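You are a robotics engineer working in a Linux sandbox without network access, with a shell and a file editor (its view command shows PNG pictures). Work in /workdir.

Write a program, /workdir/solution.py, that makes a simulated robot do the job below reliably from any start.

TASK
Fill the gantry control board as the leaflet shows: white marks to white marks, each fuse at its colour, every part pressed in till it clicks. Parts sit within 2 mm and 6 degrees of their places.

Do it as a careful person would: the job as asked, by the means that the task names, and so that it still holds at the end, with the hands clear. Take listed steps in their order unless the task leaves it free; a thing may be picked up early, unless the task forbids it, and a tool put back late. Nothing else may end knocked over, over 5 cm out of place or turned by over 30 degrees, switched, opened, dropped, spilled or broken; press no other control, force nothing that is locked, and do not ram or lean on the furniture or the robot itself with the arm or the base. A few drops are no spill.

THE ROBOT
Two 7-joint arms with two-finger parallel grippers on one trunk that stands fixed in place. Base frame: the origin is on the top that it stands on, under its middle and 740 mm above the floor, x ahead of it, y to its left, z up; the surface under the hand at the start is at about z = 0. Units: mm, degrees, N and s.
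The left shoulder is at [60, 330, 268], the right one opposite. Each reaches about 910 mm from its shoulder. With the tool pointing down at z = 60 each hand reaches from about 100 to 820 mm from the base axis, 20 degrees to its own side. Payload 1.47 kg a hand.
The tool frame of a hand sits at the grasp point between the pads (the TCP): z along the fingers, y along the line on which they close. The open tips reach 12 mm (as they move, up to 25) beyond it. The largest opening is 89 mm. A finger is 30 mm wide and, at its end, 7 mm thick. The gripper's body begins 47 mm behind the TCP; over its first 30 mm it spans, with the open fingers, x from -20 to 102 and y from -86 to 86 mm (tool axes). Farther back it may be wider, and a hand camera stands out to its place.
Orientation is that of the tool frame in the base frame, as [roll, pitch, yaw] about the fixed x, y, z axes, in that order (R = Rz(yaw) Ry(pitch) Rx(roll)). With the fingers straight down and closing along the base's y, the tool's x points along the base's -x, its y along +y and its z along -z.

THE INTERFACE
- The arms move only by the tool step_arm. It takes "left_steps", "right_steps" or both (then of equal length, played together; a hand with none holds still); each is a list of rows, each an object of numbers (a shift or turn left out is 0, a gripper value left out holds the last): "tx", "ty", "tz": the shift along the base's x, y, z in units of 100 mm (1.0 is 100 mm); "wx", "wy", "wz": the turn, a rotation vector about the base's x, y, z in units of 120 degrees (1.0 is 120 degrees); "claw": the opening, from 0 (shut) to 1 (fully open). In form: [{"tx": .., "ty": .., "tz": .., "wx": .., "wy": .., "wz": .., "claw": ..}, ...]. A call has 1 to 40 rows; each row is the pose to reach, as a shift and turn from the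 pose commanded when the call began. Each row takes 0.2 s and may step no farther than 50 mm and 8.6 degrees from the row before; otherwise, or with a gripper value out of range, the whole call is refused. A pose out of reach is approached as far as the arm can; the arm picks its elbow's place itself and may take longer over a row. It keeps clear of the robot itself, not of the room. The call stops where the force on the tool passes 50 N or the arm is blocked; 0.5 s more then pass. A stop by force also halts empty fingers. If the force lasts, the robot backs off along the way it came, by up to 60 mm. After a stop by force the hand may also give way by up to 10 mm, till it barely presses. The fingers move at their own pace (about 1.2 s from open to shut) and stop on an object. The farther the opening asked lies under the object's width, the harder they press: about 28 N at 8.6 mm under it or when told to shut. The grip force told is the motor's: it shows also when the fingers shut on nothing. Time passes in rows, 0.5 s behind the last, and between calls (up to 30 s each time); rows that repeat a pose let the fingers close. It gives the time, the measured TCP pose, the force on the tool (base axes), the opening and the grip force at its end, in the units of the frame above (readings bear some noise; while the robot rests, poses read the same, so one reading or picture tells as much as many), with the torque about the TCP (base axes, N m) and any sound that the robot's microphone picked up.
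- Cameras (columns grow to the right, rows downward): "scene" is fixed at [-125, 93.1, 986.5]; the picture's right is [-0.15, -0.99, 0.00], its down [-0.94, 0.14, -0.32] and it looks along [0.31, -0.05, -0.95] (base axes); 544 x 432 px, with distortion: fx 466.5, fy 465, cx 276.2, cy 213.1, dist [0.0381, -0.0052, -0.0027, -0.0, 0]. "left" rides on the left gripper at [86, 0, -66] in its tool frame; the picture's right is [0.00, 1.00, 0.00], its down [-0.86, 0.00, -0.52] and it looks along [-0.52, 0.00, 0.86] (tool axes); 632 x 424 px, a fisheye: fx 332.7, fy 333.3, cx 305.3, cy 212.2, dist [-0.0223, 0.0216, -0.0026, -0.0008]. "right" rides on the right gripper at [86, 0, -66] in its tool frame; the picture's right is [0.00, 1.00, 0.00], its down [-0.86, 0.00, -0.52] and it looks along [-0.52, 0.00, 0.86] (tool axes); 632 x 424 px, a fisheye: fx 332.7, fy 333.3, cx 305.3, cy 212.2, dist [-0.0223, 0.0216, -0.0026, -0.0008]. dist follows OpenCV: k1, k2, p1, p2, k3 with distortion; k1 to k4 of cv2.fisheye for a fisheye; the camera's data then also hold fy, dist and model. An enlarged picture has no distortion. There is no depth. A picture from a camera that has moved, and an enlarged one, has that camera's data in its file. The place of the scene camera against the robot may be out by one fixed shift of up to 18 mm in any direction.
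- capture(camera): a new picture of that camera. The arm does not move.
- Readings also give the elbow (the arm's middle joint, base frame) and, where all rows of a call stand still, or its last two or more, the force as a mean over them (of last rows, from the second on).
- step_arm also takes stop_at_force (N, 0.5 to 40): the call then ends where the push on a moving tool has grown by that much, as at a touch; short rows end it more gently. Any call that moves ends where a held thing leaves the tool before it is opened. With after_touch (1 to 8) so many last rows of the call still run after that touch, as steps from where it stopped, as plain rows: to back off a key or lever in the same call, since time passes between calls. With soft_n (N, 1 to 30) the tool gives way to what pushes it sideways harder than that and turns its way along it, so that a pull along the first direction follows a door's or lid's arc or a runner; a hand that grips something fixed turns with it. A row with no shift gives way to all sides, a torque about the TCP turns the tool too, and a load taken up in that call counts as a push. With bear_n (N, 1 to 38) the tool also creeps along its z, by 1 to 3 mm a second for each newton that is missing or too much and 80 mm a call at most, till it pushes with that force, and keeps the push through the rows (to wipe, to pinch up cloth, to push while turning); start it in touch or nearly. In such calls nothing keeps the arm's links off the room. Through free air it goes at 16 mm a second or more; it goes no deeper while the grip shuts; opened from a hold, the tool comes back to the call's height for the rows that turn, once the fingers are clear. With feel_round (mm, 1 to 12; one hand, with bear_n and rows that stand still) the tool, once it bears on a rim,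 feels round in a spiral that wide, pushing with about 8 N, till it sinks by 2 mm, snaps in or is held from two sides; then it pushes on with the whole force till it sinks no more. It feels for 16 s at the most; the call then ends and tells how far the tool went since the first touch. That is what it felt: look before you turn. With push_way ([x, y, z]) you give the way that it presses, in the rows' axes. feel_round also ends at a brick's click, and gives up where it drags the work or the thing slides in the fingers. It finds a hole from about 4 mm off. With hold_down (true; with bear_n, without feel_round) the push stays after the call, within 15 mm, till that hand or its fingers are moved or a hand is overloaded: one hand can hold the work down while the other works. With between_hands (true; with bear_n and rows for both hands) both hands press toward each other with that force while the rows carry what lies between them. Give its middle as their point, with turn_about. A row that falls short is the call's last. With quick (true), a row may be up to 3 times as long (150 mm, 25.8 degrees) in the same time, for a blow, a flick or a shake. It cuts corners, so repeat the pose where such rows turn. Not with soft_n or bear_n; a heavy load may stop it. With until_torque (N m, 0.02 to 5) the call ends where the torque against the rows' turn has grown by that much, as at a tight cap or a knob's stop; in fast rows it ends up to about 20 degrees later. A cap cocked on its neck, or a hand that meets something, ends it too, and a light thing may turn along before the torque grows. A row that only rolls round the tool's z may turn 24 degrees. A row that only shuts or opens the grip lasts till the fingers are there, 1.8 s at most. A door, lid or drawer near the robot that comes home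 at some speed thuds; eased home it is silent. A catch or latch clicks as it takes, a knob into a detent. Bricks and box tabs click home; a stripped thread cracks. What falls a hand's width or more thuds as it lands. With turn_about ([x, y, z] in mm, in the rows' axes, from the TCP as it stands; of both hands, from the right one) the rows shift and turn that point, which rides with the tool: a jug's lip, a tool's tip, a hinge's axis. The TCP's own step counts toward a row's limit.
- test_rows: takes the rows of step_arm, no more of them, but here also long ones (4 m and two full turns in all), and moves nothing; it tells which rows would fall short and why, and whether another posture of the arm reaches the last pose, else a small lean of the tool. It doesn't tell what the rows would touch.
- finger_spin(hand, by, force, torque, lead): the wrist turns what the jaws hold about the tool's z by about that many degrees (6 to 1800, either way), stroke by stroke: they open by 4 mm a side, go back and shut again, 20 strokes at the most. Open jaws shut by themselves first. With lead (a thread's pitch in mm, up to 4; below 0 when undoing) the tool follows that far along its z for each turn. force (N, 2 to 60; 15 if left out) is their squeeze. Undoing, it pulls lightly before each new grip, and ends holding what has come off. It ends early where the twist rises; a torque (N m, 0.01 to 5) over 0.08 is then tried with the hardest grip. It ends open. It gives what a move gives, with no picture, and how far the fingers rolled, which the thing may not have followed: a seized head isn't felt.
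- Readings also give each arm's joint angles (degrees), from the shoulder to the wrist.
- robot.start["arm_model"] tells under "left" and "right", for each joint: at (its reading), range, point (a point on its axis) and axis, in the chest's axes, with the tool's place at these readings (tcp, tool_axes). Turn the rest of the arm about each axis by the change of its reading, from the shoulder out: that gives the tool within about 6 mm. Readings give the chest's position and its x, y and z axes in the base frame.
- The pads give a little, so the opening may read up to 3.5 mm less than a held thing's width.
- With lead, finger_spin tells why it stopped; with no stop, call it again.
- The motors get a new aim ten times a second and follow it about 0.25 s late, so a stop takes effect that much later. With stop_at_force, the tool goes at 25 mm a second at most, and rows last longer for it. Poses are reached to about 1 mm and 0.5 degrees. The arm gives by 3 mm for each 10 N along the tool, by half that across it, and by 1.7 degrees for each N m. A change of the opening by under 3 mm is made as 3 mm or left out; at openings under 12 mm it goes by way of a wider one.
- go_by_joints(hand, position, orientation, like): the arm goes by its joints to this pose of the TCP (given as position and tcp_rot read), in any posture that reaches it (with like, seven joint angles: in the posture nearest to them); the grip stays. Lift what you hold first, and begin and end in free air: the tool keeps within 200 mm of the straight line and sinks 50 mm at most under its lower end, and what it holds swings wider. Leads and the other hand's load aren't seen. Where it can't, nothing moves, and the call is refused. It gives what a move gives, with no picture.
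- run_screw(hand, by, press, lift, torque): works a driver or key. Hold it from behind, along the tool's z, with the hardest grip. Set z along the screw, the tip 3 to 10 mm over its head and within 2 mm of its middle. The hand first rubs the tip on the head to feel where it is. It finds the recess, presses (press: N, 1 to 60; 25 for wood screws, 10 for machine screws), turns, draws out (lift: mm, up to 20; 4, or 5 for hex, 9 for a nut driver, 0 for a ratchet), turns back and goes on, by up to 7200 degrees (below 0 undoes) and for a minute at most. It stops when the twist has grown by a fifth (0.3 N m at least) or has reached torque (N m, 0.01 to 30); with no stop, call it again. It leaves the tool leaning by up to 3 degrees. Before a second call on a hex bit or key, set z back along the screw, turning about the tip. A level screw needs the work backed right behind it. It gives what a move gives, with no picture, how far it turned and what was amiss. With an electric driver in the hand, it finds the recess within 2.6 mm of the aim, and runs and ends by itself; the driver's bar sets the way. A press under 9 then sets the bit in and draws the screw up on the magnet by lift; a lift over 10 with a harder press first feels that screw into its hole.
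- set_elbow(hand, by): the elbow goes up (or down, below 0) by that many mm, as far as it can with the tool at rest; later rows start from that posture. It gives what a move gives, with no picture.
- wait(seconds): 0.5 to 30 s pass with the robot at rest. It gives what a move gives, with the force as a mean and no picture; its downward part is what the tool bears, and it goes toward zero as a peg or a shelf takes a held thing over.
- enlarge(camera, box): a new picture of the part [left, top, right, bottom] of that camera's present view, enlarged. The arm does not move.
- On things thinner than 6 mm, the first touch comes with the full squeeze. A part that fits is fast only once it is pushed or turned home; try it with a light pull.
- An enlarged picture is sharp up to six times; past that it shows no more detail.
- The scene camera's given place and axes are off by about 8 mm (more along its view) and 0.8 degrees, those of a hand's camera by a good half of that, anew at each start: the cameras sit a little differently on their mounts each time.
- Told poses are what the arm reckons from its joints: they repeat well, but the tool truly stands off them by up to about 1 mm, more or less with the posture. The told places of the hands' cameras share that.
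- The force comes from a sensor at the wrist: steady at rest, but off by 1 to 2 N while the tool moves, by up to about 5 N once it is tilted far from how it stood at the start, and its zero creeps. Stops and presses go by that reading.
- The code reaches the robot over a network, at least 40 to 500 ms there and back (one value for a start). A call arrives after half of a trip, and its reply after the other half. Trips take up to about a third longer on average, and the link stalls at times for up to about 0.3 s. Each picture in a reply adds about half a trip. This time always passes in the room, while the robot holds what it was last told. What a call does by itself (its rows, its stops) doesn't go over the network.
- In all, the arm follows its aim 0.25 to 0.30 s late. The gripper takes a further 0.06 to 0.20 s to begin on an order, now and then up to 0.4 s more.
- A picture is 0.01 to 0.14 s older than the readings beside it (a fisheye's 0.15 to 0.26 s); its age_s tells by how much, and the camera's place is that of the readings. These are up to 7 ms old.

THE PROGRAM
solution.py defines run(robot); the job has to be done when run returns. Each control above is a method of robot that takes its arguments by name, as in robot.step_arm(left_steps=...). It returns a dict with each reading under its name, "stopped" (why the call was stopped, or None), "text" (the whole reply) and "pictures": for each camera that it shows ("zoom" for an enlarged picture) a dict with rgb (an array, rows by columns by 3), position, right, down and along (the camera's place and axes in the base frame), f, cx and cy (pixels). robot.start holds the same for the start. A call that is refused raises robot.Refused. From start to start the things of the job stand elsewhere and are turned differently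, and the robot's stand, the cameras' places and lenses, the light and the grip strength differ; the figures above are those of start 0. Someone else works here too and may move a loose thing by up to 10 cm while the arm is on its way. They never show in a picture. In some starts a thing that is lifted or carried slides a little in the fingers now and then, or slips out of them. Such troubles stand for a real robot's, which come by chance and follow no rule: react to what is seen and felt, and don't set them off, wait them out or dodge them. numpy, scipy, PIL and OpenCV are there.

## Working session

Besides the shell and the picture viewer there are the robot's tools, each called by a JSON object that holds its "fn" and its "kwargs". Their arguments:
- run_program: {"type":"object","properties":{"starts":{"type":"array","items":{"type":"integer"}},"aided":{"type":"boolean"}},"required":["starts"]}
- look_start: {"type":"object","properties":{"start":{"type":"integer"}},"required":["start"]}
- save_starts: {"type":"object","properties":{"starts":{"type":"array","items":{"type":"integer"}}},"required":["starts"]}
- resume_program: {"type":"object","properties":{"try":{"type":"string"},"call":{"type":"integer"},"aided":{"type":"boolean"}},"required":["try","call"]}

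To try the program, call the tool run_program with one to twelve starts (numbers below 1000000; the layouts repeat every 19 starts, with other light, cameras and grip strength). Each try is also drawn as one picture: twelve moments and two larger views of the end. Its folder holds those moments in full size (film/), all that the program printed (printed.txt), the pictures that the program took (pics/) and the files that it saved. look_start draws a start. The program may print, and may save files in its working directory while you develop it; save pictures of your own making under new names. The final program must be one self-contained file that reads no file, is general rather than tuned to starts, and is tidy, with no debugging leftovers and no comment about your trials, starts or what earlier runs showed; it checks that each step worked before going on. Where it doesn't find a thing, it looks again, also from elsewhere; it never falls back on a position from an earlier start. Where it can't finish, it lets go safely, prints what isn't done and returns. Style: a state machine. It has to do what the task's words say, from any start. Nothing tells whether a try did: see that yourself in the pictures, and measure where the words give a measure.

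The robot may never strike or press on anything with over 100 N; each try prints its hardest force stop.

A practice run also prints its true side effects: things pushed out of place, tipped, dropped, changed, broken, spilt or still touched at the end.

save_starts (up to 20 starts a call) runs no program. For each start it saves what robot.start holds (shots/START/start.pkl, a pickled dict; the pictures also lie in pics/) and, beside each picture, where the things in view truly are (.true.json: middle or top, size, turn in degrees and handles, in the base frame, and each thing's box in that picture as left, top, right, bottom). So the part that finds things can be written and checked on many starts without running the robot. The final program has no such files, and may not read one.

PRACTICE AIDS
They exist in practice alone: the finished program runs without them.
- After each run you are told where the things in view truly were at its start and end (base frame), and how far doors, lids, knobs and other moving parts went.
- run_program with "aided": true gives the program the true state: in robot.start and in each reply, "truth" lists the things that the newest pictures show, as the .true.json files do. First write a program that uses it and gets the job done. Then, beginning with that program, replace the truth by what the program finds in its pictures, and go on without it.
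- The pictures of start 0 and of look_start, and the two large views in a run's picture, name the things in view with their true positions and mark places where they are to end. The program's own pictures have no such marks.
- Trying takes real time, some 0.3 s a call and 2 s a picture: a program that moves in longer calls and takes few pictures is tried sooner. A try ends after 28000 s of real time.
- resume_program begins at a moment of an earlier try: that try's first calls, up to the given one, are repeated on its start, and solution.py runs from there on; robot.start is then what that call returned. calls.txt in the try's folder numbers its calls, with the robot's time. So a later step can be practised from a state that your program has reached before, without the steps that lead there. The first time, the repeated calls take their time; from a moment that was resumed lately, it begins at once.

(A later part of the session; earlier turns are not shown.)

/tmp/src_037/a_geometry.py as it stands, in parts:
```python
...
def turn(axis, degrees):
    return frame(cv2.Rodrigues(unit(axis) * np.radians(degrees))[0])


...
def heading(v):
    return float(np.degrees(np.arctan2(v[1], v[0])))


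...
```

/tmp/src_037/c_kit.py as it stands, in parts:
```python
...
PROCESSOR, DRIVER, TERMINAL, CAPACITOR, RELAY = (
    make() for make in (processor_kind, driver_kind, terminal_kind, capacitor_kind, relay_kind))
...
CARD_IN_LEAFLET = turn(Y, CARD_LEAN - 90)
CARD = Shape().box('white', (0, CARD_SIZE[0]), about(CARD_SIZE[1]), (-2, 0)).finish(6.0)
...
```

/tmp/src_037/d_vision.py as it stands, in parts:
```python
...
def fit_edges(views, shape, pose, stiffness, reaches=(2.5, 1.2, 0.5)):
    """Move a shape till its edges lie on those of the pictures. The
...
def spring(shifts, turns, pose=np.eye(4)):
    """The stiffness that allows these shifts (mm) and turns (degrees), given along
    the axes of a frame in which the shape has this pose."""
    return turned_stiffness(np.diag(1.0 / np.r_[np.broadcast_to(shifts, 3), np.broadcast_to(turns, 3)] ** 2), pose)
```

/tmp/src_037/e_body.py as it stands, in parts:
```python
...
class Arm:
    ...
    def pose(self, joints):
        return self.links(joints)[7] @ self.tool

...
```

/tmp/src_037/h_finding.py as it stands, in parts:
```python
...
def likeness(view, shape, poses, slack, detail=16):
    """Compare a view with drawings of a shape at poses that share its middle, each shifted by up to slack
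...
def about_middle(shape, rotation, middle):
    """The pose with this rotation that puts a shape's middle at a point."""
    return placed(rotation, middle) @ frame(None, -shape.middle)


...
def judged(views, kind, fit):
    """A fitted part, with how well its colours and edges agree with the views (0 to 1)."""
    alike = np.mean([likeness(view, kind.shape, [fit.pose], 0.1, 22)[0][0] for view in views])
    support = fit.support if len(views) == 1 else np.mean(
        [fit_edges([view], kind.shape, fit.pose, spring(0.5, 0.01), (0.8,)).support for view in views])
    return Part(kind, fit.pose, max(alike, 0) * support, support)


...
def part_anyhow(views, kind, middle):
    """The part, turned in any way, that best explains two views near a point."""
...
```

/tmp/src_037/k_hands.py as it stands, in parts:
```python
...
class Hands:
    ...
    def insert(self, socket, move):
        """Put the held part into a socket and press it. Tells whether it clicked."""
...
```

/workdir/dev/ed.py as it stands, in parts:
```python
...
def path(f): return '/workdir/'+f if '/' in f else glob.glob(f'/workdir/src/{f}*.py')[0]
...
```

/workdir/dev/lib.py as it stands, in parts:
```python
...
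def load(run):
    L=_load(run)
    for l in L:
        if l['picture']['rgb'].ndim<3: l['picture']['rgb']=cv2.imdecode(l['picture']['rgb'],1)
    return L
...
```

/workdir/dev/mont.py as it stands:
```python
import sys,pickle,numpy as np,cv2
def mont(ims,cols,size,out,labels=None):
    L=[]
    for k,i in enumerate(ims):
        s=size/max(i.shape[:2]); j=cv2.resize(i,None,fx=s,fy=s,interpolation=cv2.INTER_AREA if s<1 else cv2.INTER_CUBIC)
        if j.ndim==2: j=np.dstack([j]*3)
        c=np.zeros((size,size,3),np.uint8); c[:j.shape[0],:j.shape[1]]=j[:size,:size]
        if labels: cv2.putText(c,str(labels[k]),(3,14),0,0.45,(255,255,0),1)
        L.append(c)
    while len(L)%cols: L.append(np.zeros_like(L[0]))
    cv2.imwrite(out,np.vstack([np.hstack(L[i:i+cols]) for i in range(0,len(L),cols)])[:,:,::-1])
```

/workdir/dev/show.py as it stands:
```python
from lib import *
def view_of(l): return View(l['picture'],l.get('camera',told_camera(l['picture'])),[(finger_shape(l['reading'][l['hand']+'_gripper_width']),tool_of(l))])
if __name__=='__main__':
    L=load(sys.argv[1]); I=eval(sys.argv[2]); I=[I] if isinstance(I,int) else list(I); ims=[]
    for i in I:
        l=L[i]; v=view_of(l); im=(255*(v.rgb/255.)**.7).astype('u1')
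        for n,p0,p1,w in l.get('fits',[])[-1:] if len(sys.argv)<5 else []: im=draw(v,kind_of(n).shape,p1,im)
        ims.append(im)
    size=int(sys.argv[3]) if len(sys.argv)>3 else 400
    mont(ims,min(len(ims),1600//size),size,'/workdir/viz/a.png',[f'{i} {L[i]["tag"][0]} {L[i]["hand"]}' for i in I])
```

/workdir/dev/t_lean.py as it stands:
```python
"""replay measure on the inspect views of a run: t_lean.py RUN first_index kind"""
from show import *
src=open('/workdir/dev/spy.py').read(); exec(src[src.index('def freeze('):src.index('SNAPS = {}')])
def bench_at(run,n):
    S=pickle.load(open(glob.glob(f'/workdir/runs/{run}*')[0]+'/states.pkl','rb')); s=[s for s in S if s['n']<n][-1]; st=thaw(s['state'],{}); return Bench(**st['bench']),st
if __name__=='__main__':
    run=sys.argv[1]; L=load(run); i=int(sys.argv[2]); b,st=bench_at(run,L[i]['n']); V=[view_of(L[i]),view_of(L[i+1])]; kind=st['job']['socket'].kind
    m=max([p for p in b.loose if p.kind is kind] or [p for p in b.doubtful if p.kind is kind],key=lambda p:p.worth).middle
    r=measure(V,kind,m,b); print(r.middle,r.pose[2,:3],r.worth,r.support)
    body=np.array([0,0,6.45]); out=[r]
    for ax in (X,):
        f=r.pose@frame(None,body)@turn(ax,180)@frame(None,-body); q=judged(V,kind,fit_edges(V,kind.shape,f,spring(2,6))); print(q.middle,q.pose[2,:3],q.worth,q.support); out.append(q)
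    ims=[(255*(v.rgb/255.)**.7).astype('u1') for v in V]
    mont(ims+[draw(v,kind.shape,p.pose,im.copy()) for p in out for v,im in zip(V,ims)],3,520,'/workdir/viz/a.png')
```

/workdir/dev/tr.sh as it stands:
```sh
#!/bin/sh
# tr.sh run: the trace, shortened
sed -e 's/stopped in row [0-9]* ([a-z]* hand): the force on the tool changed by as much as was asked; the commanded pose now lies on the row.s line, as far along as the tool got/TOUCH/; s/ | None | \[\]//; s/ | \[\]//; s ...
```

View /workdir/viz/a.png

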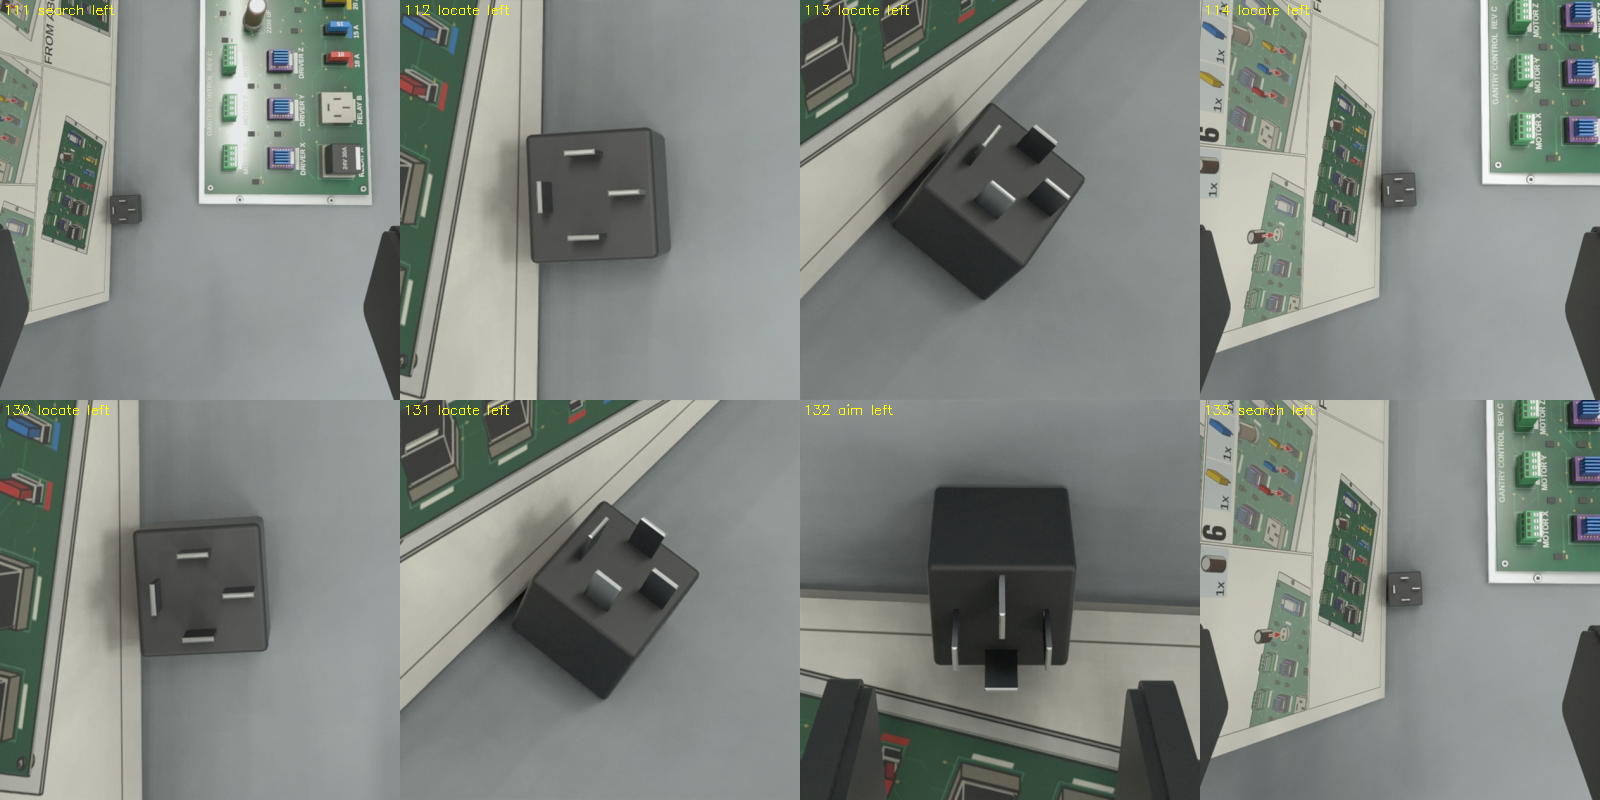

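```bash
cd /workdir/dev; cat > /tmp/t1.py <<'EOF'
import sys; sys.path.insert(0,'/workdir/dev')
from t_lean import *
L=load('037_start70')
for i in (112,115,130,134):
    b,st=bench_at('037_start70',L[i]['n']); V=[view_of(L[i]),view_of(L[i+1])]
    for v in V: v.blockers.append((CARD,b.leaflet@CARD_IN_LEAFLET))
    kind=RELAY; m=np.array([451,176,17.])
    t=time.time(); r=part_anyhow(V,kind,m); print('anyhow',r.middle,r.pose[2,:3],r.worth,r.support,time.time()-t)
    for a in (0,90,180,270):
        p=about_middle(kind.shape,turn(Z,a+3)@turn(X,180),(451,175,17.5))
        q=judged(V,kind,fit_edges(V,kind.shape,p,spring(2,6))); print(a,q.middle,q.pose[2,:3],q.worth,q.support,[likeness(v,kind.shape,[q.pose],0.1,22)[0][0] for v in V],[likeness(v,kind.shape,[q.pose],8,13)[0][0] for v in V])
EOF
python /tmp/t1.py; cd ..; dev/tr.sh 037_start58 | grep -v "{} pos" | cut -c1-200 | sed -n '/locate MOTOR Y/,/locate 2200/p' | head -120
```

```text
anyhow [457.2  174.89  10.41] [ 1.   -0.07 -0.05] 0.3174681685479853 0.46578024515396327 1.1792781352996826
0 [450.79 175.32  16.99] [ 0.01 -0.   -1.  ] 0.6251152046527981 0.895377199223181 [np.float32(0.7468505), np.float32(0.64946645)] [np.float32(0.82770985), np.float32(0.7652485)]
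90 [450.79 175.33  17.06] [-0.  0. -1.] 0.495959858456178 0.7141087950634512 [np.float32(0.7104561), np.float32(0.6785756)] [np.float32(0.81064), np.float32(0.7866068)]
180 [450.79 175.32  17.  ] [-0. -0. -1.] 0.5003148345805991 0.7139838163047987 [np.float32(0.73270583), np.float32(0.66876805)] [np.float32(0.82552433), np.float32(0.77898407)]
270 [450.79 175.32  17.  ] [ 0. -0. -1.] 0.49838103469204126 0.722591909660858 [np.float32(0.7129648), np.float32(0.6664613)] [np.float32(0.8137404), np.float32(0.779578)]
anyhow [455.72 175.94  11.71] [ 0.01 -1.    0.08] 0.38005422584633314 0.4853719600927281 1.1435258388519287
0 [450.72 175.62  17.7 ] [ 0. -0. -1.] 0.6276354566349605 0.8452856811503879 [np.float32(0.7702586), np.float32(0.714767)] [np.float32(0.6702116), np.float32(0.7936772)]
90 [450.72 175.62  17.73] [ 0.  0. -1.] 0.499305259584062 0.6715872470311841 [np.float32(0.74395204), np.float32(0.7429888)] [np.float32(0.6530897), np.float32(0.817225)]
180 [450.72 175.63  17.72] [-0. -0. -1.] 0.49612235018687945 0.6741036814580825 [np.float32(0.7466567), np.float32(0.72528994)] [np.float32(0.6504003), np.float32(0.80455834)]
270 [450.72 175.63  17.72] [ 0. -0. -1.] 0.49129588890680925 0.6672989923293955 [np.float32(0.75295836), np.float32(0.7195326)] [np.float32(0.6662304), np.float32(0.8032564)]
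anyhow [455.8  175.94  11.3 ] [ 0.01 -1.    0.07] 0.37154546823227697 0.474410704244837 1.1421525478363037
0 [450.72 175.54  17.67] [ 0.  0. -1.] 0.6161922990086423 0.8383443437824994 [np.float32(0.7621269), np.float32(0.7078951)] [np.float32(0.82696986), np.float32(0.79440993)]
90 [450.74 175.55  17.71] [-0.  0. -1.] 0.4937545507722701 0.6685960431821142 [np.float32(0.73805374), np.float32(0.7389354)] [np.float32(0.8182996), np.float32(0.811613)]
180 [450.73 175.55  17.69] [-0. -0. -1.] 0.4845700296246738 0.6621596042274319 [np.float32(0.7444892), np.float32(0.71911573)] [np.float32(0.82386637), np.float32(0.80143106)]
270 [450.74 175.56  17.7 ] [ 0. -0. -1.] 0.48276030299028455 0.6615826410405923 [np.float32(0.7449719), np.float32(0.7144386)] [np.float32(0.8242274), np.float32(0.798213)]
anyhow [456.59 175.72  13.14] [ 1.   -0.02 -0.02] 0.30147209243302875 0.42483403158647903 1.075228214263916
0 [450.64 175.6   17.62] [ 0.01 -0.   -1.  ] 0.6068806699158555 0.8690367236042655 [np.float32(0.74447113), np.float32(0.6522032)] [np.float32(0.8173861), np.float32(0.76872766)]
90 [450.68 175.61  17.72] [ 0.    0.01 -1.  ] 0.47970194765509044 0.6974976939276357 [np.float32(0.7002096), np.float32(0.67528445)] [np.float32(0.7988449), np.float32(0.7835476)]
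180 [450.64 175.6   17.64] [-0.01  0.   -1.  ] 0.48412493899120135 0.697111816954054 [np.float32(0.72092927), np.float32(0.6680156)] [np.float32(0.8125129), np.float32(0.7806905)]
270 [450.66 175.61  17.67] [-0.   -0.01 -1.  ] 0.47893827083586304 0.6990632254005089 [np.float32(0.7054952), np.float32(0.6647336)] [np.float32(0.8011624), np.float32(0.7799929)]
[S52 c250 t=373 real=567] locate MOTOR Y
[S53 c250 t=373 real=567] approach MOTOR Y
 plan [504.47 262.14 12.] ('left', 1.3, 'hold0 w13 +13 z[0. -0.21 -0.98] x[0. 0.98 -0.21] tip[0. 0.1 8.49] A164')
[S54 c255 t=383 real=574] aim MOTOR Y
 followed#51 terminal block worth 0.71 sup 0.85 moved [0.08 0.28 0.11] turned [0.07 0.23 0.82]
[S55 c257 t=384 real=576] pick MOTOR Y
 #260 left {'saf': 4.0} pos [503.3, 257.2, 41.3] F [0.6, -0.3, 0.2] w 25.9 g 0.2
[S56 c263 t=392 real=582] route MOTOR Y
 held#52 terminal block worth 0.68 sup 0.80 moved [0.07 -0.24 -0.02] turned [0.22 0.14 -0.1]
[S57 c265 t=393 real=584] insert MOTOR Y
 TROUBLE the left hand was stopped (left hand): the held thing left the tool; the commanded pose is now the measured one
[S58 c267 t=398 real=589] recover MOTOR Y
[S59 c268 t=399 real=589] release MOTOR Y
[S60 c271 t=402 real=591] verify MOTOR Y
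 height#53 None
 height#54 None
 height#55 None
[S61 c280 t=411 real=603] search MOTOR Y
[S62 c284 t=416 real=615] locate MOTOR Y
 inspect [273.37 -141.34 11.97] (([273.7 , -141.91, 12.18]), ([0.01, -0. , 1.]), 0.62)
[S63 c291 t=428 real=631] approach MOTOR Y
 plan [273.7 -141.91 11.99] ('left', 0.4, 'hold0 w13 +13 z[0. 0. -1.] x[0. 1. 0.] tip[0. 0.01 5.03] A235')
[S64 c295 t=437 real=637] aim MOTOR Y
 followed#59 terminal block worth 0.74 sup 0.89 moved [-0.58 0.19 0.08] turned [0.07 0.05 0.21]
[S65 c297 t=438 real=638] pick MOTOR Y
 #300 left {'saf': 4.0} pos [273.1, -141.7, 38.0] F [0.4, -0.4, 0.2] w 25.6 g 0.0
[S66 c303 t=445 real=643] route MOTOR Y
 held#60 terminal block worth 0.53 sup 0.82 moved [-0.03 -0.1 -0.09] turned [0.14 0.14 -0.12]
[S67 c305 t=446 real=645] insert MOTOR Y
 TROUBLE the left hand was stopped (left hand): the held thing left the tool; the commanded pose is now the measured one
[S68 c306 t=449 real=648] recover MOTOR Y
[S69 c310 t=453 real=651] search MOTOR Y
[S70 c314 t=457 real=665] locate MOTOR Y
 inspect [503.13 90.95 7.] (([498.28, 90.34, 11.13]), ([-0., -1., 0.]), 0.54)
[S71 c320 t=468 real=677] approach MOTOR Y
 plan [498.28 90.34 11.02] ('right', 5.4, 'hold0 w13 +13 z[0. 0.98 0.21] x[0. -0.21 0.98] tip[0. 2.22 -9.42] A46')
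[S72 c325 t=483 real=699] aim MOTOR Y
 followed#64 terminal block worth 0.63 sup 0.85 moved [1.01 -0.18 0.03] turned [-0.04 -0.16 0.22]
[S73 c327 t=484 real=700] pick MOTOR Y
 #330 right {'saf': 4.0} pos [481.3, 83.6, 33.3] F [-0.3, -0.5, 0.2] w 25.9 g 0.1
[S74 c333 t=491 real=705] route MOTOR Y
 held#65 terminal block worth 0.56 sup 0.86 moved [-0.15 -0.07 -0.23] turned [-0.29 -0.18 0.05]
 meeting hold0 w13 +13 z[-0.01 0.98 0.21] x[-0. -0.21 0.98] tip[0.09 2.43 -9.86] A39 -> hold1 w22 +11 z[0. 0. -1.] x[1. 0. 0.] tip[0. 0. 5.28] A139 [('right', ([290.21, -47.63, 88.37]), ([-0.01, 0.84,
[S75 c335 t=492 real=708] pass_over MOTOR Y
 followed#66 terminal block worth 0.55 sup 0.83 moved [-0.31 0.59 -0.12] turned [-0.01 0.36 -0.43]
 #345 left {'saf': 4.0} pos [289.3, 0.1, 105.1] F [0.3, -0.3, 0.4] w 32.9 g 0.1
[S76 c348 t=513 real=730] route MOTOR Y
 held#67 terminal block worth 0.58 sup 0.79 moved [0.07 -0.07 0.04] turned [-0.04 -0.37 0.02]
[S77 c350 t=514 real=732] insert MOTOR Y
 held#68 terminal block worth 0.65 sup 0.82 moved [-0.02 -0.11 -0.06] turned [-0.02 -0.04 0.02]
 goal [400.16 227.05 52.66] from here [0.67 -0.25 -17.84 -0.12 0.08 0.28] hold1 w22 +11 z[0.01 0. -1.] x[1. 0. 0.01] tip[-0.4 -0.11 5.18] A139
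 held#69 terminal block worth 0.64 sup 0.84 moved [-0.02 -0.09 -0.04] turned [-0.06 -0.17 0.01]
 goal [400.12 226.88 52.72] from here [0.1 0.26 -11.98 -0.18 -0.08 0.26] hold1 w22 +11 z[0.01 0. -1.] x[1. 0. 0.01] tip[-0.38 -0.1 5.14] A139
 #360 left {'bear_n': 28, 'push_way': [-0.0, -0.0, -1.0], 'feel_round': 3} pos [400.4, 228.8, 58.3] F [-0.1, 0.0, 0.9] w 22.1 g 27.6 | stopped in row 3 (left hand): it sank and bears again, or is held
 held#70 terminal block worth 0.65 sup 0.86 moved [0.02 -0.11 -0.03] turned [-0.05 -0.2 0.01]
 goal [399.97 226.96 52.5] from here [0.2 -0.15 -12.49 -0.05 -0.19 0.11] hold1 w22 +11 z[0.01 0. -1.] x[1. 0. 0.01] tip[-0.4 -0.11 5.12] A139
 #366 left {'bear_n': 28, 'push_way': [-0.0, -0.0, -1.0], 'feel_round': 3} pos [400.5, 228.8, 57.6] F [4.8, 3.1, 7.5] w 22.1 g 28.1
 held#71 terminal block worth 0.64 sup 0.85 moved [-0.09 -0.1 -0.11] turned [-0.08 -1.03 -0.02]
 goal [399.62 226.99 52.34] from here [0.36 -0.23 -12.16 0.1 -0.9 0.07] hold1 w22 +11 z[0.03 0. -1.] x[1. -0. 0.03] tip[-0.33 -0.1 5.] A139
 #372 left {'bear_n': 34, 'push_way': [-0.0, -0.0, -1.0], 'feel_round': 3} pos [398.1, 228.9, 57.5] F [0.8, 0.1, 0.8] w 22.1 g 27.8 | stopped in row 3 (left hand): it sank and bears again, or is held 
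 held#72 terminal block worth 0.67 sup 0.86 moved [0.02 -0.11 0.] turned [-0.07 0.15 0.]
 goal [399.63 226.69 52.53] from here [0.12 0.17 -11.67 0.03 0.33 -0.04] hold1 w22 +11 z[0.03 0. -1.] x[1. 0. 0.03] tip[-0.35 -0.11 5.] A139
 #378 left {'bear_n': 34, 'push_way': [-0.0, -0.0, -1.0], 'feel_round': 5} pos [398.2, 231.2, 55.4] F [0.5, -0.7, 0.5] w 22.1 g 27.7 | stopped in row 3 (left hand): it sank and bears again, or is held
 held#73 terminal block worth 0.62 sup 0.79 moved [0.15 -0.11 0.04] turned [-0.01 0.66 -0.]
 goal [399.89 226.96 52.27] from here [-1.63 -4.24 -3.16 -6.8 3.09 0.13] hold1 w22 +11 z[0.02 0. -1.] x[1. -0. 0.02] tip[-0.49 -0.11 5.04] A139
[S78 c380 t=587 real=823] release MOTOR Y
[S79 c383 t=590 real=826] verify MOTOR Y
 height#74 3.594118386646847
[S80 c385 t=591 real=828] press MOTOR Y
 #388 left {'saf': 4.0} pos [401.4, 227.2, 65.4] F [0.7, -0.5, 1.3] w 0.0 g 22.8 | TOUCH
 #389 left {'bear_n': 30, 'push_way': [-0.0, -0.0, -1.0], 'soft_n': 4} pos [401.1, 225.6, 62.3] F [-2.8, 0.2, 30.4] w 0.0 g 21.7 | None | snap
[S81 c391 t=603 real=838] verify MOTOR Y
 height#75 0.3303290952017184
[S82 c393 t=604 real=841] choose MOTOR Y
[S83 c393 t=604 real=841] locate MOTOR Z
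 inspect [401.8 212.82 19.] None
[S84 c399 t=611 real=851] locate MOTOR Z
 inspect [401.66 173.15 29.] None
[S85 c405 t=619 real=862] locate MOTOR Z
[S86 c405 t=619 real=862] survey MOTOR Z
[S87 c444 t=666 real=1014] locate MOTOR Z
 inspect [422.1 142.22 18.49] None
[S88 c451 t=704 real=1044] locate MOTOR Z
 inspect [285.73 83.37 18.49] None
[S89 c457 t=713 real=1059] locate MOTOR Z
 inspect [322.72 -231.86 7.] None
[S90 c464 t=724 real=1071] locate MOTOR Z
 inspect [266.05 -219.36 7.] None
[S91 c470 t=732 real=1083] locate MOTOR Z
[S92 c470 t=732 real=1083] survey MOTOR Z
[S93 c508 t=785 real=1200] locate MOTOR Z
 inspect [265.78 -205.3 7.] None
[S94 c514 t=820 real=1227] locate MOTOR Z
 inspect [324.88 -231.68 7.] None
[S95 c520 t=827 real=1236] locate MOTOR Z
 inspect [266.52 -220.62 7.] None
[S96 c526 t=835 real=1246] locate MOTOR Z
[S97 c526 t=835 real=1246] survey MOTOR Z
[S98 c564 t=882 real=1373] locate MOTOR Z
 inspect [402.66 197.74 23.98] None
[S99 c571 t=922 real=1402] locate MOTOR Z
 inspect [408.62 113. 19.] None
[S100 c577 t=930 real=1414] locate MOTOR Z
 inspect [275.37 92.89 19.] None
[S101 c583 t=940 real=1428] locate MOTOR Z
 inspect [265.72 -205.75 7.] None
[S102 c590 t=950 real=1440] locate MOTOR Z
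[S103 c590 t=950 real=1440] survey MOTOR Z
[S104 c590 t=950 real=1440] give_up MOTOR Z
[S105 c590 t=950 real=1440] choose MOTOR Z
[S106 c590 t=950 real=1440] locate 2200 uF
```

```bash
cd /workdir/dev; python - <<'EOF'
from lib import *
L=load('037_start58')
for i,l in enumerate(L):
    if 52<i<60 or 74<i<82: print(i,l['n'],l['tag'],l['hand'],l['camera'][:3,3].round())
EOF
python show.py 037_start58 '[53,54,56,68,76,77,78,79]' 400 nofit
```

```text
53 273 ('verify', 'MOTOR Y') left [409. 328. 157.]
54 277 ('verify', 'MOTOR Y') left [325. 154. 212.]
55 280 ('verify', 'MOTOR Y') left [399. 121. 211.]
56 284 ('search', 'MOTOR Y') left [398. 226. 404.]
57 288 ('locate', 'MOTOR Y') right [ 292. -108.  219.]
58 291 ('locate', 'MOTOR Y') right [180. -87. 193.]
59 297 ('aim', 'MOTOR Y') left [ 293. -224.  130.]
75 393 ('verify', 'MOTOR Y') left [480. 230. 158.]
76 396 ('locate', 'MOTOR Z') left [419. 182. 230.]
77 399 ('locate', 'MOTOR Z') left [493. 265. 205.]
78 402 ('locate', 'MOTOR Z') left [436. 174. 240.]
79 405 ('locate', 'MOTOR Z') left [404.  69. 215.]
80 409 ('survey', 'MOTOR Z') left [153. 493. 423.]
81 412 ('survey', 'MOTOR Z') left [273. 460. 422.]
```

View /workdir/viz/a.png

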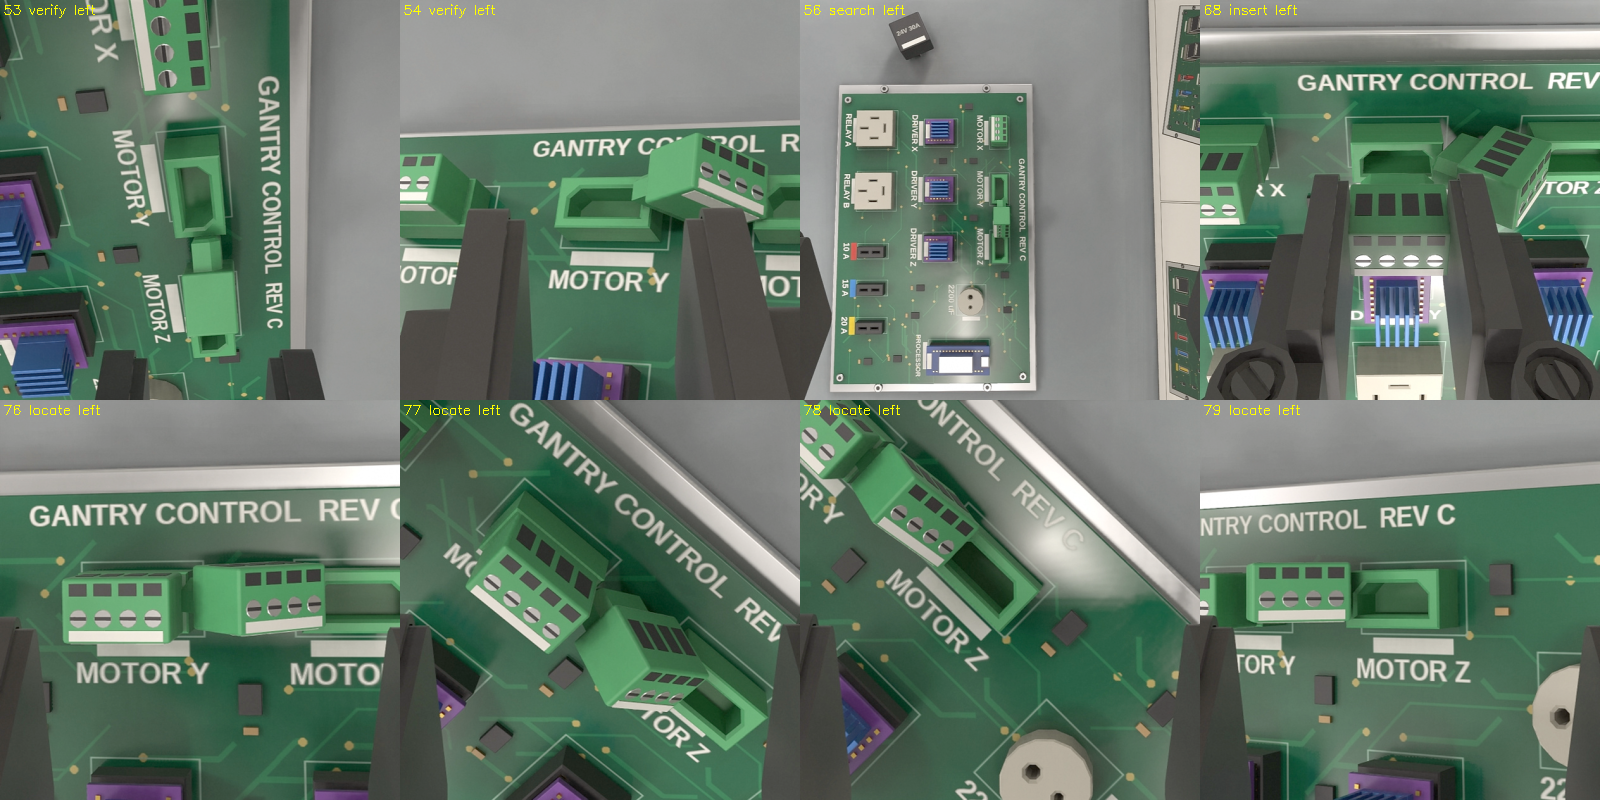

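```bash
cd /workdir; dev/tr.sh 037_start67 | grep -v "{} pos" | cut -c1-170 | sed -n '/locate MOTOR Z/,/locate 2200/p' | grep -v "goal\|held#" | head -100
```

```text
[S82 c378 t=652 real=790] locate MOTOR Z
 inspect [348.64 127.91 28.5] (([348.14, 125.58, 32.75]), ([0.01, -0. , 1.]), 0.37)
[S83 c384 t=660 real=801] locate MOTOR Z
 inspect [271.27 147.11 19.] (([277.41, 146.84, 23.91]), ([0.01, 1. , -0.03]), 0.44)
[S84 c390 t=670 real=815] approach MOTOR Z
 plan [277.41 146.84 23.34] ('left', 9.5, 'hold0 w13 +6 z[0. -0.92 -0.38] x[0. 0.38 -0.92] tip[0. 8.76 -7.31] A56')
[S85 c393 t=688 real=840] aim MOTOR Z
 followed#80 terminal block worth 0.11 sup 0.33 moved [6.49 1.75 -0.04] turned [-0.39 -91.65 2.35]
[S86 c395 t=689 real=842] search MOTOR Z
[S87 c399 t=695 real=849] locate MOTOR Z
 inspect [277.41 146.84 23.34] None
[S88 c408 t=710 real=867] locate MOTOR Z
 inspect [274.11 146.07 19.] None
[S89 c414 t=719 real=879] locate MOTOR Z
 inspect [353.69 71.24 29.] None
[S90 c420 t=728 real=891] locate MOTOR Z
[S91 c420 t=728 real=891] survey MOTOR Z
[S92 c459 t=788 real=1027] locate MOTOR Z
 inspect [271.89 -330.67 7.] None
[S93 c465 t=824 real=1053] locate MOTOR Z
 inspect [215.54 -321.44 7.] None
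[S94 c471 t=835 real=1069] locate MOTOR Z
 inspect [216.07 -303.73 7.] None
[S95 c477 t=845 real=1081] locate MOTOR Z
[S96 c477 t=845 real=1081] survey MOTOR Z
[S97 c516 t=908 real=1191] locate MOTOR Z
 inspect [288.03 157.32 19.] None
[S98 c523 t=943 real=1217] locate MOTOR Z
 inspect [231.68 -327.28 7.] None
[S99 c530 t=960 real=1234] locate MOTOR Z
 inspect [354.49 89.93 29.] None
[S100 c539 t=975 real=1249] locate MOTOR Z
[S101 c539 t=975 real=1249] survey MOTOR Z
[S102 c576 t=1034 real=1377] locate MOTOR Z
 inspect [265.49 153.19 19.] None
[S103 c583 t=1076 real=1406] locate MOTOR Z
 inspect [270.64 -330.23 7.] None
[S104 c591 t=1090 real=1421] locate MOTOR Z
 inspect [216.04 -321.03 7.] None
[S105 c597 t=1100 real=1435] locate MOTOR Z
[S106 c597 t=1100 real=1435] survey MOTOR Z
[S107 c597 t=1100 real=1435] give_up MOTOR Z
[S108 c597 t=1100 real=1435] choose MOTOR Z
[S109 c597 t=1100 real=1435] locate 2200 uF
[S203 c914 t=1632 real=1957] locate MOTOR Z
[S204 c914 t=1632 real=1957] survey MOTOR Z
[S205 c954 t=1697 real=2008] locate MOTOR Z
 TROUBLE the right hand was stopped (right hand): the force on the tool passed its limit at 52 N (the readings are from after the stop); the commanded pose is now the mea
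[S206 c955 t=1706 real=2012] recover MOTOR Z
[S207 c955 t=1706 real=2012] locate MOTOR Z
 inspect [216.26 -305.58 7.] None
[S208 c962 t=1715 real=2022] locate MOTOR Z
 inspect [360.96 12.93 19.] None
[S209 c968 t=1725 real=2033] locate MOTOR Z
 TROUBLE the right hand was stopped (right hand): the force on the tool passed its limit at 50 N (the readings are from after the stop); the commanded pose is now the mea
[S210 c969 t=1729 real=2035] recover MOTOR Z
[S211 c969 t=1729 real=2035] locate MOTOR Z
 TROUBLE the right hand was stopped (right hand): the force on the tool passed its limit at 60 N (the readings are from after the stop); the commanded pose is now the mea
[S212 c970 t=1730 real=2036] recover MOTOR Z
[S213 c970 t=1730 real=2036] locate MOTOR Z
 TROUBLE the right hand was stopped (right hand): the force on the tool passed its limit at 55 N (the readings are from after the stop); the commanded pose is now the mea
[S214 c971 t=1731 real=2037] recover MOTOR Z
[S215 c971 t=1731 real=2037] locate MOTOR Z
 TROUBLE the right hand was stopped (right hand): the force on the tool passed its limit at 57 N (the readings are from after the stop); the commanded pose is now the mea
[S216 c972 t=1733 real=2039] recover MOTOR Z
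[S217 c972 t=1733 real=2039] locate MOTOR Z
 TROUBLE the right hand was stopped (right hand): the force on the tool passed its limit at 55 N (the readings are from after the stop); the commanded pose is now the mea
[S218 c973 t=1734 real=2039] recover MOTOR Z
[S219 c973 t=1734 real=2039] locate MOTOR Z
 TROUBLE the right hand was stopped (right hand): the force on the tool passed its limit at 68 N (the readings are from after the stop); the commanded pose is now the mea
[S220 c974 t=1735 real=2041] recover MOTOR Z
[S221 c974 t=1735 real=2041] locate MOTOR Z
 TROUBLE the right hand was stopped (right hand): the force on the tool passed its limit at 54 N (the readings are from after the stop); the commanded pose is now the mea
[S222 c975 t=1737 real=2042] recover MOTOR Z
[S223 c975 t=1737 real=2042] locate MOTOR Z
 TROUBLE the right hand was stopped (right hand): the force on the tool passed its limit at 72 N (the readings are from after the stop); the commanded pose is now the mea
[S224 c976 t=1738 real=2043] recover MOTOR Z
[S225 c976 t=1738 real=2043] locate MOTOR Z
 TROUBLE the right hand was stopped (right hand): the force on the tool passed its limit at 50 N (the readings are from after the stop); the commanded pose is now the mea
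[S226 c977 t=1740 real=2045] recover MOTOR Z
[S227 c977 t=1740 real=2045] locate MOTOR Z
 TROUBLE the right hand was stopped (right hand): the force on the tool passed its limit at 50 N (the readings are from after the stop); the commanded pose is now the mea
[S228 c978 t=1741 real=2046] recover MOTOR Z
[S229 c978 t=1741 real=2046] locate MOTOR Z
 TROUBLE the right hand was stopped (right hand): the force on the tool passed its limit at 50 N (the readings are from after the stop); the commanded pose is now the mea
[S230 c979 t=1742 real=2046] recover MOTOR Z
[S231 c979 t=1742 real=2046] locate MOTOR Z
 TROUBLE the right hand was stopped (right hand): the force on the tool passed its limit at 50 N (the readings are from after the stop); the commanded pose is now the mea
[S232 c980 t=1743 real=2048] recover MOTOR Z
[S233 c980 t=1743 real=2048] locate MOTOR Z
 TROUBLE the right hand was stopped (right hand): the force on the tool passed its limit at 50 N (the readings are from after the stop); the commanded pose is now the mea
[S234 c981 t=1745 real=2048] give_up MOTOR Z
[S235 c981 t=1745 real=2048] choose MOTOR Z
[S236 c981 t=1745 real=2048] locate 10 A
 inspect [450.47 -222.27 2.7] (([450.74, -222.43, 3.17]), ([0.01, 1. , 0.]), 0.75)
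[S237 c987 t=1752 real=2056] approach 10 A
 plan [450.74 -222.43 2.77] ('right', 6.6, 'hold0 w19 +13 z[0. -1. -0.] x[0. 0. -1.] tip[0. -2.16 -11.] A18')
[S238 c990 t=1762 real=2065] aim 10 A
 followed#224 red fuse worth 0.77 sup 0.87 moved [0.01 -0.23 -0.09] turned [0.04 -0.04 -0.08]
[S239 c992 t=1763 real=2066] pick 10 A
```

```bash
cd /workdir; python - <<EOF
import sys; sys.path.insert(0,'/workdir/dev')
from lib import *
S=pickle.load(open('/workdir/runs/037_start67/snaps.pkl','rb'))
last=None
for n in sorted(S):
    d=S[n]; cur=(d['leaflet'][:2,3].round().tolist(), round(heading(d['leaflet'][:3,0])), d['board'][:2,3].round().tolist(), d['holder'] is not None and (d['holder'][:2,3].round().tolist(), round(heading(d['holder'][:3,0]))))
    if cur!=last: print(n,cur)
    last=cur
M=pickle.load(open('/workdir/runs/037_start67/moves.pkl','rb'))
EOF
grep -n "passed its limit" runs/037_start67/trace.txt | grep "#" | cut -c1-170 | head -20;  dev/tr.sh 037_start67 | grep -v "{} pos" | cut -c1-170 | sed -n '/locate MOTOR Y/,/locate MOTOR Z/p' | grep -v "goal\|held#" | head -70; grep -n "passed its limit" runs/037_start74/trace.txt | grep "#" | cut -c1-200 | head
```

```text
75 ([437.0, 76.0], 0, [295.0, 90.0], ([335.0, -145.0], 180))
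597 ([382.0, -40.0], 5, [295.0, 90.0], ([334.0, -145.0], 180))
981 ([437.0, 225.0], -1, [295.0, 90.0], ([335.0, -145.0], 180))
1270 ([430.0, 87.0], 26, [295.0, 90.0], ([334.0, -145.0], 180))
1442 ([433.0, 79.0], 26, [295.0, 90.0], ([334.0, -145.0], -180))
1588 ([431.0, 89.0], 26, [295.0, 90.0], ([334.0, -145.0], 180))
502:      #955 go_by_joints right {} pos [539.8, -65.2, 184.7] F [-1.4, -2.1, 1.3] w 88.3 g 0.2 | stopped (right hand): the force on the tool passed its limit at 52 N (th
510:      #969 go_by_joints right {} pos [477.1, -78.8, 99.5] F [-3.1, -0.1, 0.0] w 88.3 g 0.1 | stopped (right hand): the force on the tool passed its limit at 50 N (the
514:      #970 go_by_joints right {} pos [500.8, -82.5, 110.2] F [-4.6, -2.1, -0.2] w 79.6 g 0.0 | stopped (right hand): the force on the tool passed its limit at 60 N (t
518:      #971 go_by_joints right {} pos [512.7, -83.4, 117.5] F [-5.0, -1.4, 1.5] w 72.0 g 0.1 | stopped (right hand): the force on the tool passed its limit at 55 N (th
522:      #972 go_by_joints right {} pos [526.4, -84.0, 125.7] F [-5.0, -2.5, 2.6] w 65.5 g 0.0 | stopped (right hand): the force on the tool passed its limit at 57 N (th
526:      #973 go_by_joints right {} pos [531.6, -83.8, 128.0] F [-4.5, -0.6, 2.2] w 62.4 g 0.0 | stopped (right hand): the force on the tool passed its limit at 55 N (th
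530:      #974 go_by_joints right {} pos [536.3, -83.2, 129.7] F [-9.2, 0.0, 1.3] w 57.6 g 0.0 | stopped (right hand): the force on the tool passed its limit at 68 N (the
534:      #975 go_by_joints right {} pos [541.8, -84.0, 131.9] F [-4.4, 0.0, 1.5] w 49.6 g 0.0 | stopped (right hand): the force on the tool passed its limit at 54 N (the
538:      #976 go_by_joints right {} pos [546.5, -85.5, 132.9] F [-10.0, -1.9, 6.2] w 44.9 g 0.0 | stopped (right hand): the force on the tool passed its limit at 72 N (t
542:      #977 go_by_joints right {} pos [550.6, -87.6, 135.6] F [-3.2, -0.9, 0.5] w 38.4 g 0.0 | stopped (right hand): the force on the tool passed its limit at 50 N (th
546:      #978 go_by_joints right {} pos [554.3, -89.7, 138.7] F [-4.1, -0.8, 2.3] w 35.2 g 0.1 | stopped (right hand): the force on the tool passed its limit at 50 N (th
550:      #979 go_by_joints right {} pos [557.7, -90.4, 141.9] F [-4.8, 2.9, 2.7] w 34.0 g 0.0 | stopped (right hand): the force on the tool passed its limit at 50 N (the
554:      #980 go_by_joints right {} pos [561.0, -90.8, 145.5] F [-6.2, -2.9, 4.7] w 34.8 g 0.1 | stopped (right hand): the force on the tool passed its limit at 50 N (th
558:      #981 go_by_joints right {} pos [562.4, -91.4, 147.4] F [-4.2, -0.7, 1.9] w 31.2 g 0.1 | stopped (right hand): the force on the tool passed its limit at 50 N (th
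610:      #1066 go_by_joints right {} pos [600.9, -102.3, 127.1] F [-1.9, -2.0, 0.3] w 28.1 g 0.1 | stopped (right hand): the force on the tool passed its limit at 50 N (
614:      #1070 go_by_joints right {} pos [600.0, -109.4, 126.5] F [-1.0, -3.0, 1.0] w 28.1 g 0.1 | stopped (right hand): the force on the tool passed its limit at 50 N (
[S73 c345 t=599 real=738] locate MOTOR Y
 inspect [403.61 232.76 11.95] (([403.63, 232.39, 12.31]), ([0., 0., 1.]), 0.74)
[S74 c351 t=608 real=748] approach MOTOR Y
 plan [403.63 232.39 12.] ('left', 0.2, 'hold0 w13 +13 z[0. -0. -1.] x[0. -1. 0.] tip[0. -0.01 5.05] A235')
[S75 c354 t=618 real=755] aim MOTOR Y
 followed#71 terminal block worth 0.72 sup 0.84 moved [0.05 0.67 0.06] turned [0.03 -0.1 0.39]
[S76 c356 t=619 real=757] pick MOTOR Y
 #359 left {'saf': 4.0} pos [403.8, 233.2, 37.6] F [-0.3, -0.2, 0.7] w 25.9 g 0.0
[S77 c362 t=628 real=763] route MOTOR Y
[S78 c364 t=630 real=766] insert MOTOR Y
 #373 left {'bear_n': 28, 'push_way': [-0.0, -0.0, -1.0], 'feel_round': 3} pos [351.4, 127.3, 53.7] F [-1.0, 0.1, 1.4] w 12.8 g 27.7 | stopped in row 3 (left hand): it sa
[S79 c373 t=647 real=785] release MOTOR Y
[S80 c376 t=651 real=787] verify MOTOR Y
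 height#75 0.29594824859418534
[S81 c378 t=652 real=790] choose MOTOR Y
[S82 c378 t=652 real=790] locate MOTOR Z
922:      #1558 go_by_joints left {} pos [570.8, 350.9, 116.6] F [-3.0, 0.8, 0.9] w 89.2 g 0.1 | stopped (left hand): the force on the tool passed its limit at 50 N (the readings are from after the st
1086:      #1944 go_by_joints left {} pos [664.1, 391.0, 192.2] F [-3.1, 2.3, 3.7] w 88.9 g 0.2 | stopped (left hand): the force on the tool passed its limit at 50 N (the readings are from after the s
1090:      #1945 go_by_joints left {} pos [624.4, 389.8, 160.3] F [-0.6, 1.1, 0.4] w 88.9 g 0.2 | stopped (left hand): the force on the tool passed its limit at 50 N (the readings are from after the s
1152:      #2206 go_by_joints left {} pos [636.4, 360.2, 204.6] F [-2.5, 2.9, 2.6] w 88.9 g 0.0 | stopped (left hand): the force on the tool passed its limit at 50 N (the readings are from after the s
1226:      #2523 go_by_joints left {} pos [635.9, 358.8, 178.3] F [-3.9, 2.1, 1.8] w 88.4 g 0.0 | stopped (left hand): the force on the tool passed its limit at 50 N (the readings are from after the s
1240:      #2592 go_by_joints left {} pos [655.2, 363.0, 200.2] F [-5.2, 1.0, 1.9] w 88.4 g 0.1 | stopped (left hand): the force on the tool passed its limit at 60 N (the readings are from after the s
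1248:      #2611 go_by_joints left {} pos [669.0, 188.8, 224.4] F [-6.1, -2.0, 4.1] w 87.1 g 0.1 | stopped (left hand): the force on the tool passed its limit at 50 N (the readings are from after the 
```

```bash
cd /workdir; dev/tr.sh 037_start67 | grep -v "{} pos" | cut -c1-170 | sed -n '/locate MOTOR X/,/locate MOTOR Y/p' | grep -v "goal\|held#" | head -70; cd dev; python show.py 037_start67 'range(76,88)' 400
```

```text
[S54 c258 t=442 real=589] locate MOTOR X
 inspect [403.06 -8.33 6.45] (([403.02, -8.21, 6.63]), ([1. , -0. , 0.01]), 0.69)
[S55 c266 t=455 real=601] approach MOTOR X
 plan [403.02 -8.21 6.54] ('left', 7.6, 'hold1 w22 +13 z[-0.98 0. -0.21] x[0.21 0. -0.98] tip[4.44 0. -8.94] A27')
[S56 c271 t=470 real=613] aim MOTOR X
 followed#57 terminal block worth 0.70 sup 0.83 moved [0.36 0.69 0.02] turned [0.12 0.16 -0.03]
[S57 c273 t=471 real=615] pick MOTOR X
 #276 left {'saf': 4.0} pos [395.5, -9.1, 35.7] F [-0.1, 0.2, 0.0] w 35.2 g 0.0
[S58 c279 t=480 real=622] route MOTOR X
 meeting hold1 w22 +13 z[-0.98 0. -0.22] x[0.22 0. -0.98] tip[4.82 0.28 -9.43] A25 -> hold1 w22 +11 z[0.21 0. -0.98] x[-0.98 0. -0.21] tip[0.03 0. 7.87] A105 [('left', ([
[S59 c281 t=481 real=625] pass_over MOTOR X
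 followed#59 terminal block worth 0.49 sup 0.93 moved [-0.37 -0.12 -0.1] turned [0.14 -1.23 0.83]
 #291 right {'saf': 4.0} pos [289.4, -121.2, 105.2] F [0.0, -0.2, -0.7] w 33.1 g 0.2
[S60 c294 t=508 real=650] route MOTOR X
[S61 c296 t=509 real=652] insert MOTOR X
 TROUBLE the right hand was stopped (right hand): the held thing left the tool; the commanded pose is now the measured one
[S62 c298 t=517 real=659] recover MOTOR X
[S63 c302 t=522 real=662] search MOTOR X
[S64 c308 t=532 real=677] locate MOTOR X
 inspect [232.46 -256.36 11.97] (([232.9 , -256.16, 12.62]), ([0.01, -0. , 1.]), 0.64)
[S65 c315 t=548 real=691] approach MOTOR X
 plan [232.9 -256.16 12.01] ('left', 0.8, 'hold1 w22 +13 z[-0.01 0. -1.] x[1. 0. -0.01] tip[-0.03 0. 5.06] A139')
[S66 c321 t=560 real=700] aim MOTOR X
 followed#64 terminal block worth 0.67 sup 0.83 moved [-0.05 -0.26 0.07] turned [0.08 0.43 0.15]
[S67 c323 t=562 real=702] pick MOTOR X
 #326 left {'saf': 4.0} pos [233.3, -256.3, 38.8] F [-0.3, -0.2, -0.1] w 34.8 g 0.0
[S68 c329 t=571 real=707] route MOTOR X
[S69 c331 t=572 real=709] insert MOTOR X
 #340 left {'bear_n': 28, 'push_way': [-0.0, -0.0, -1.0], 'feel_round': 3} pos [351.3, 175.5, 52.9] F [-0.3, -0.2, 1.2] w 22.1 g 27.7 | stopped in row 3 (left hand): it s
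[S70 c340 t=594 real=733] release MOTOR X
[S71 c343 t=598 real=736] verify MOTOR X
 height#68 0.4351536422433133
[S72 c345 t=599 real=738] choose MOTOR X
[S73 c345 t=599 real=738] locate MOTOR Y
```

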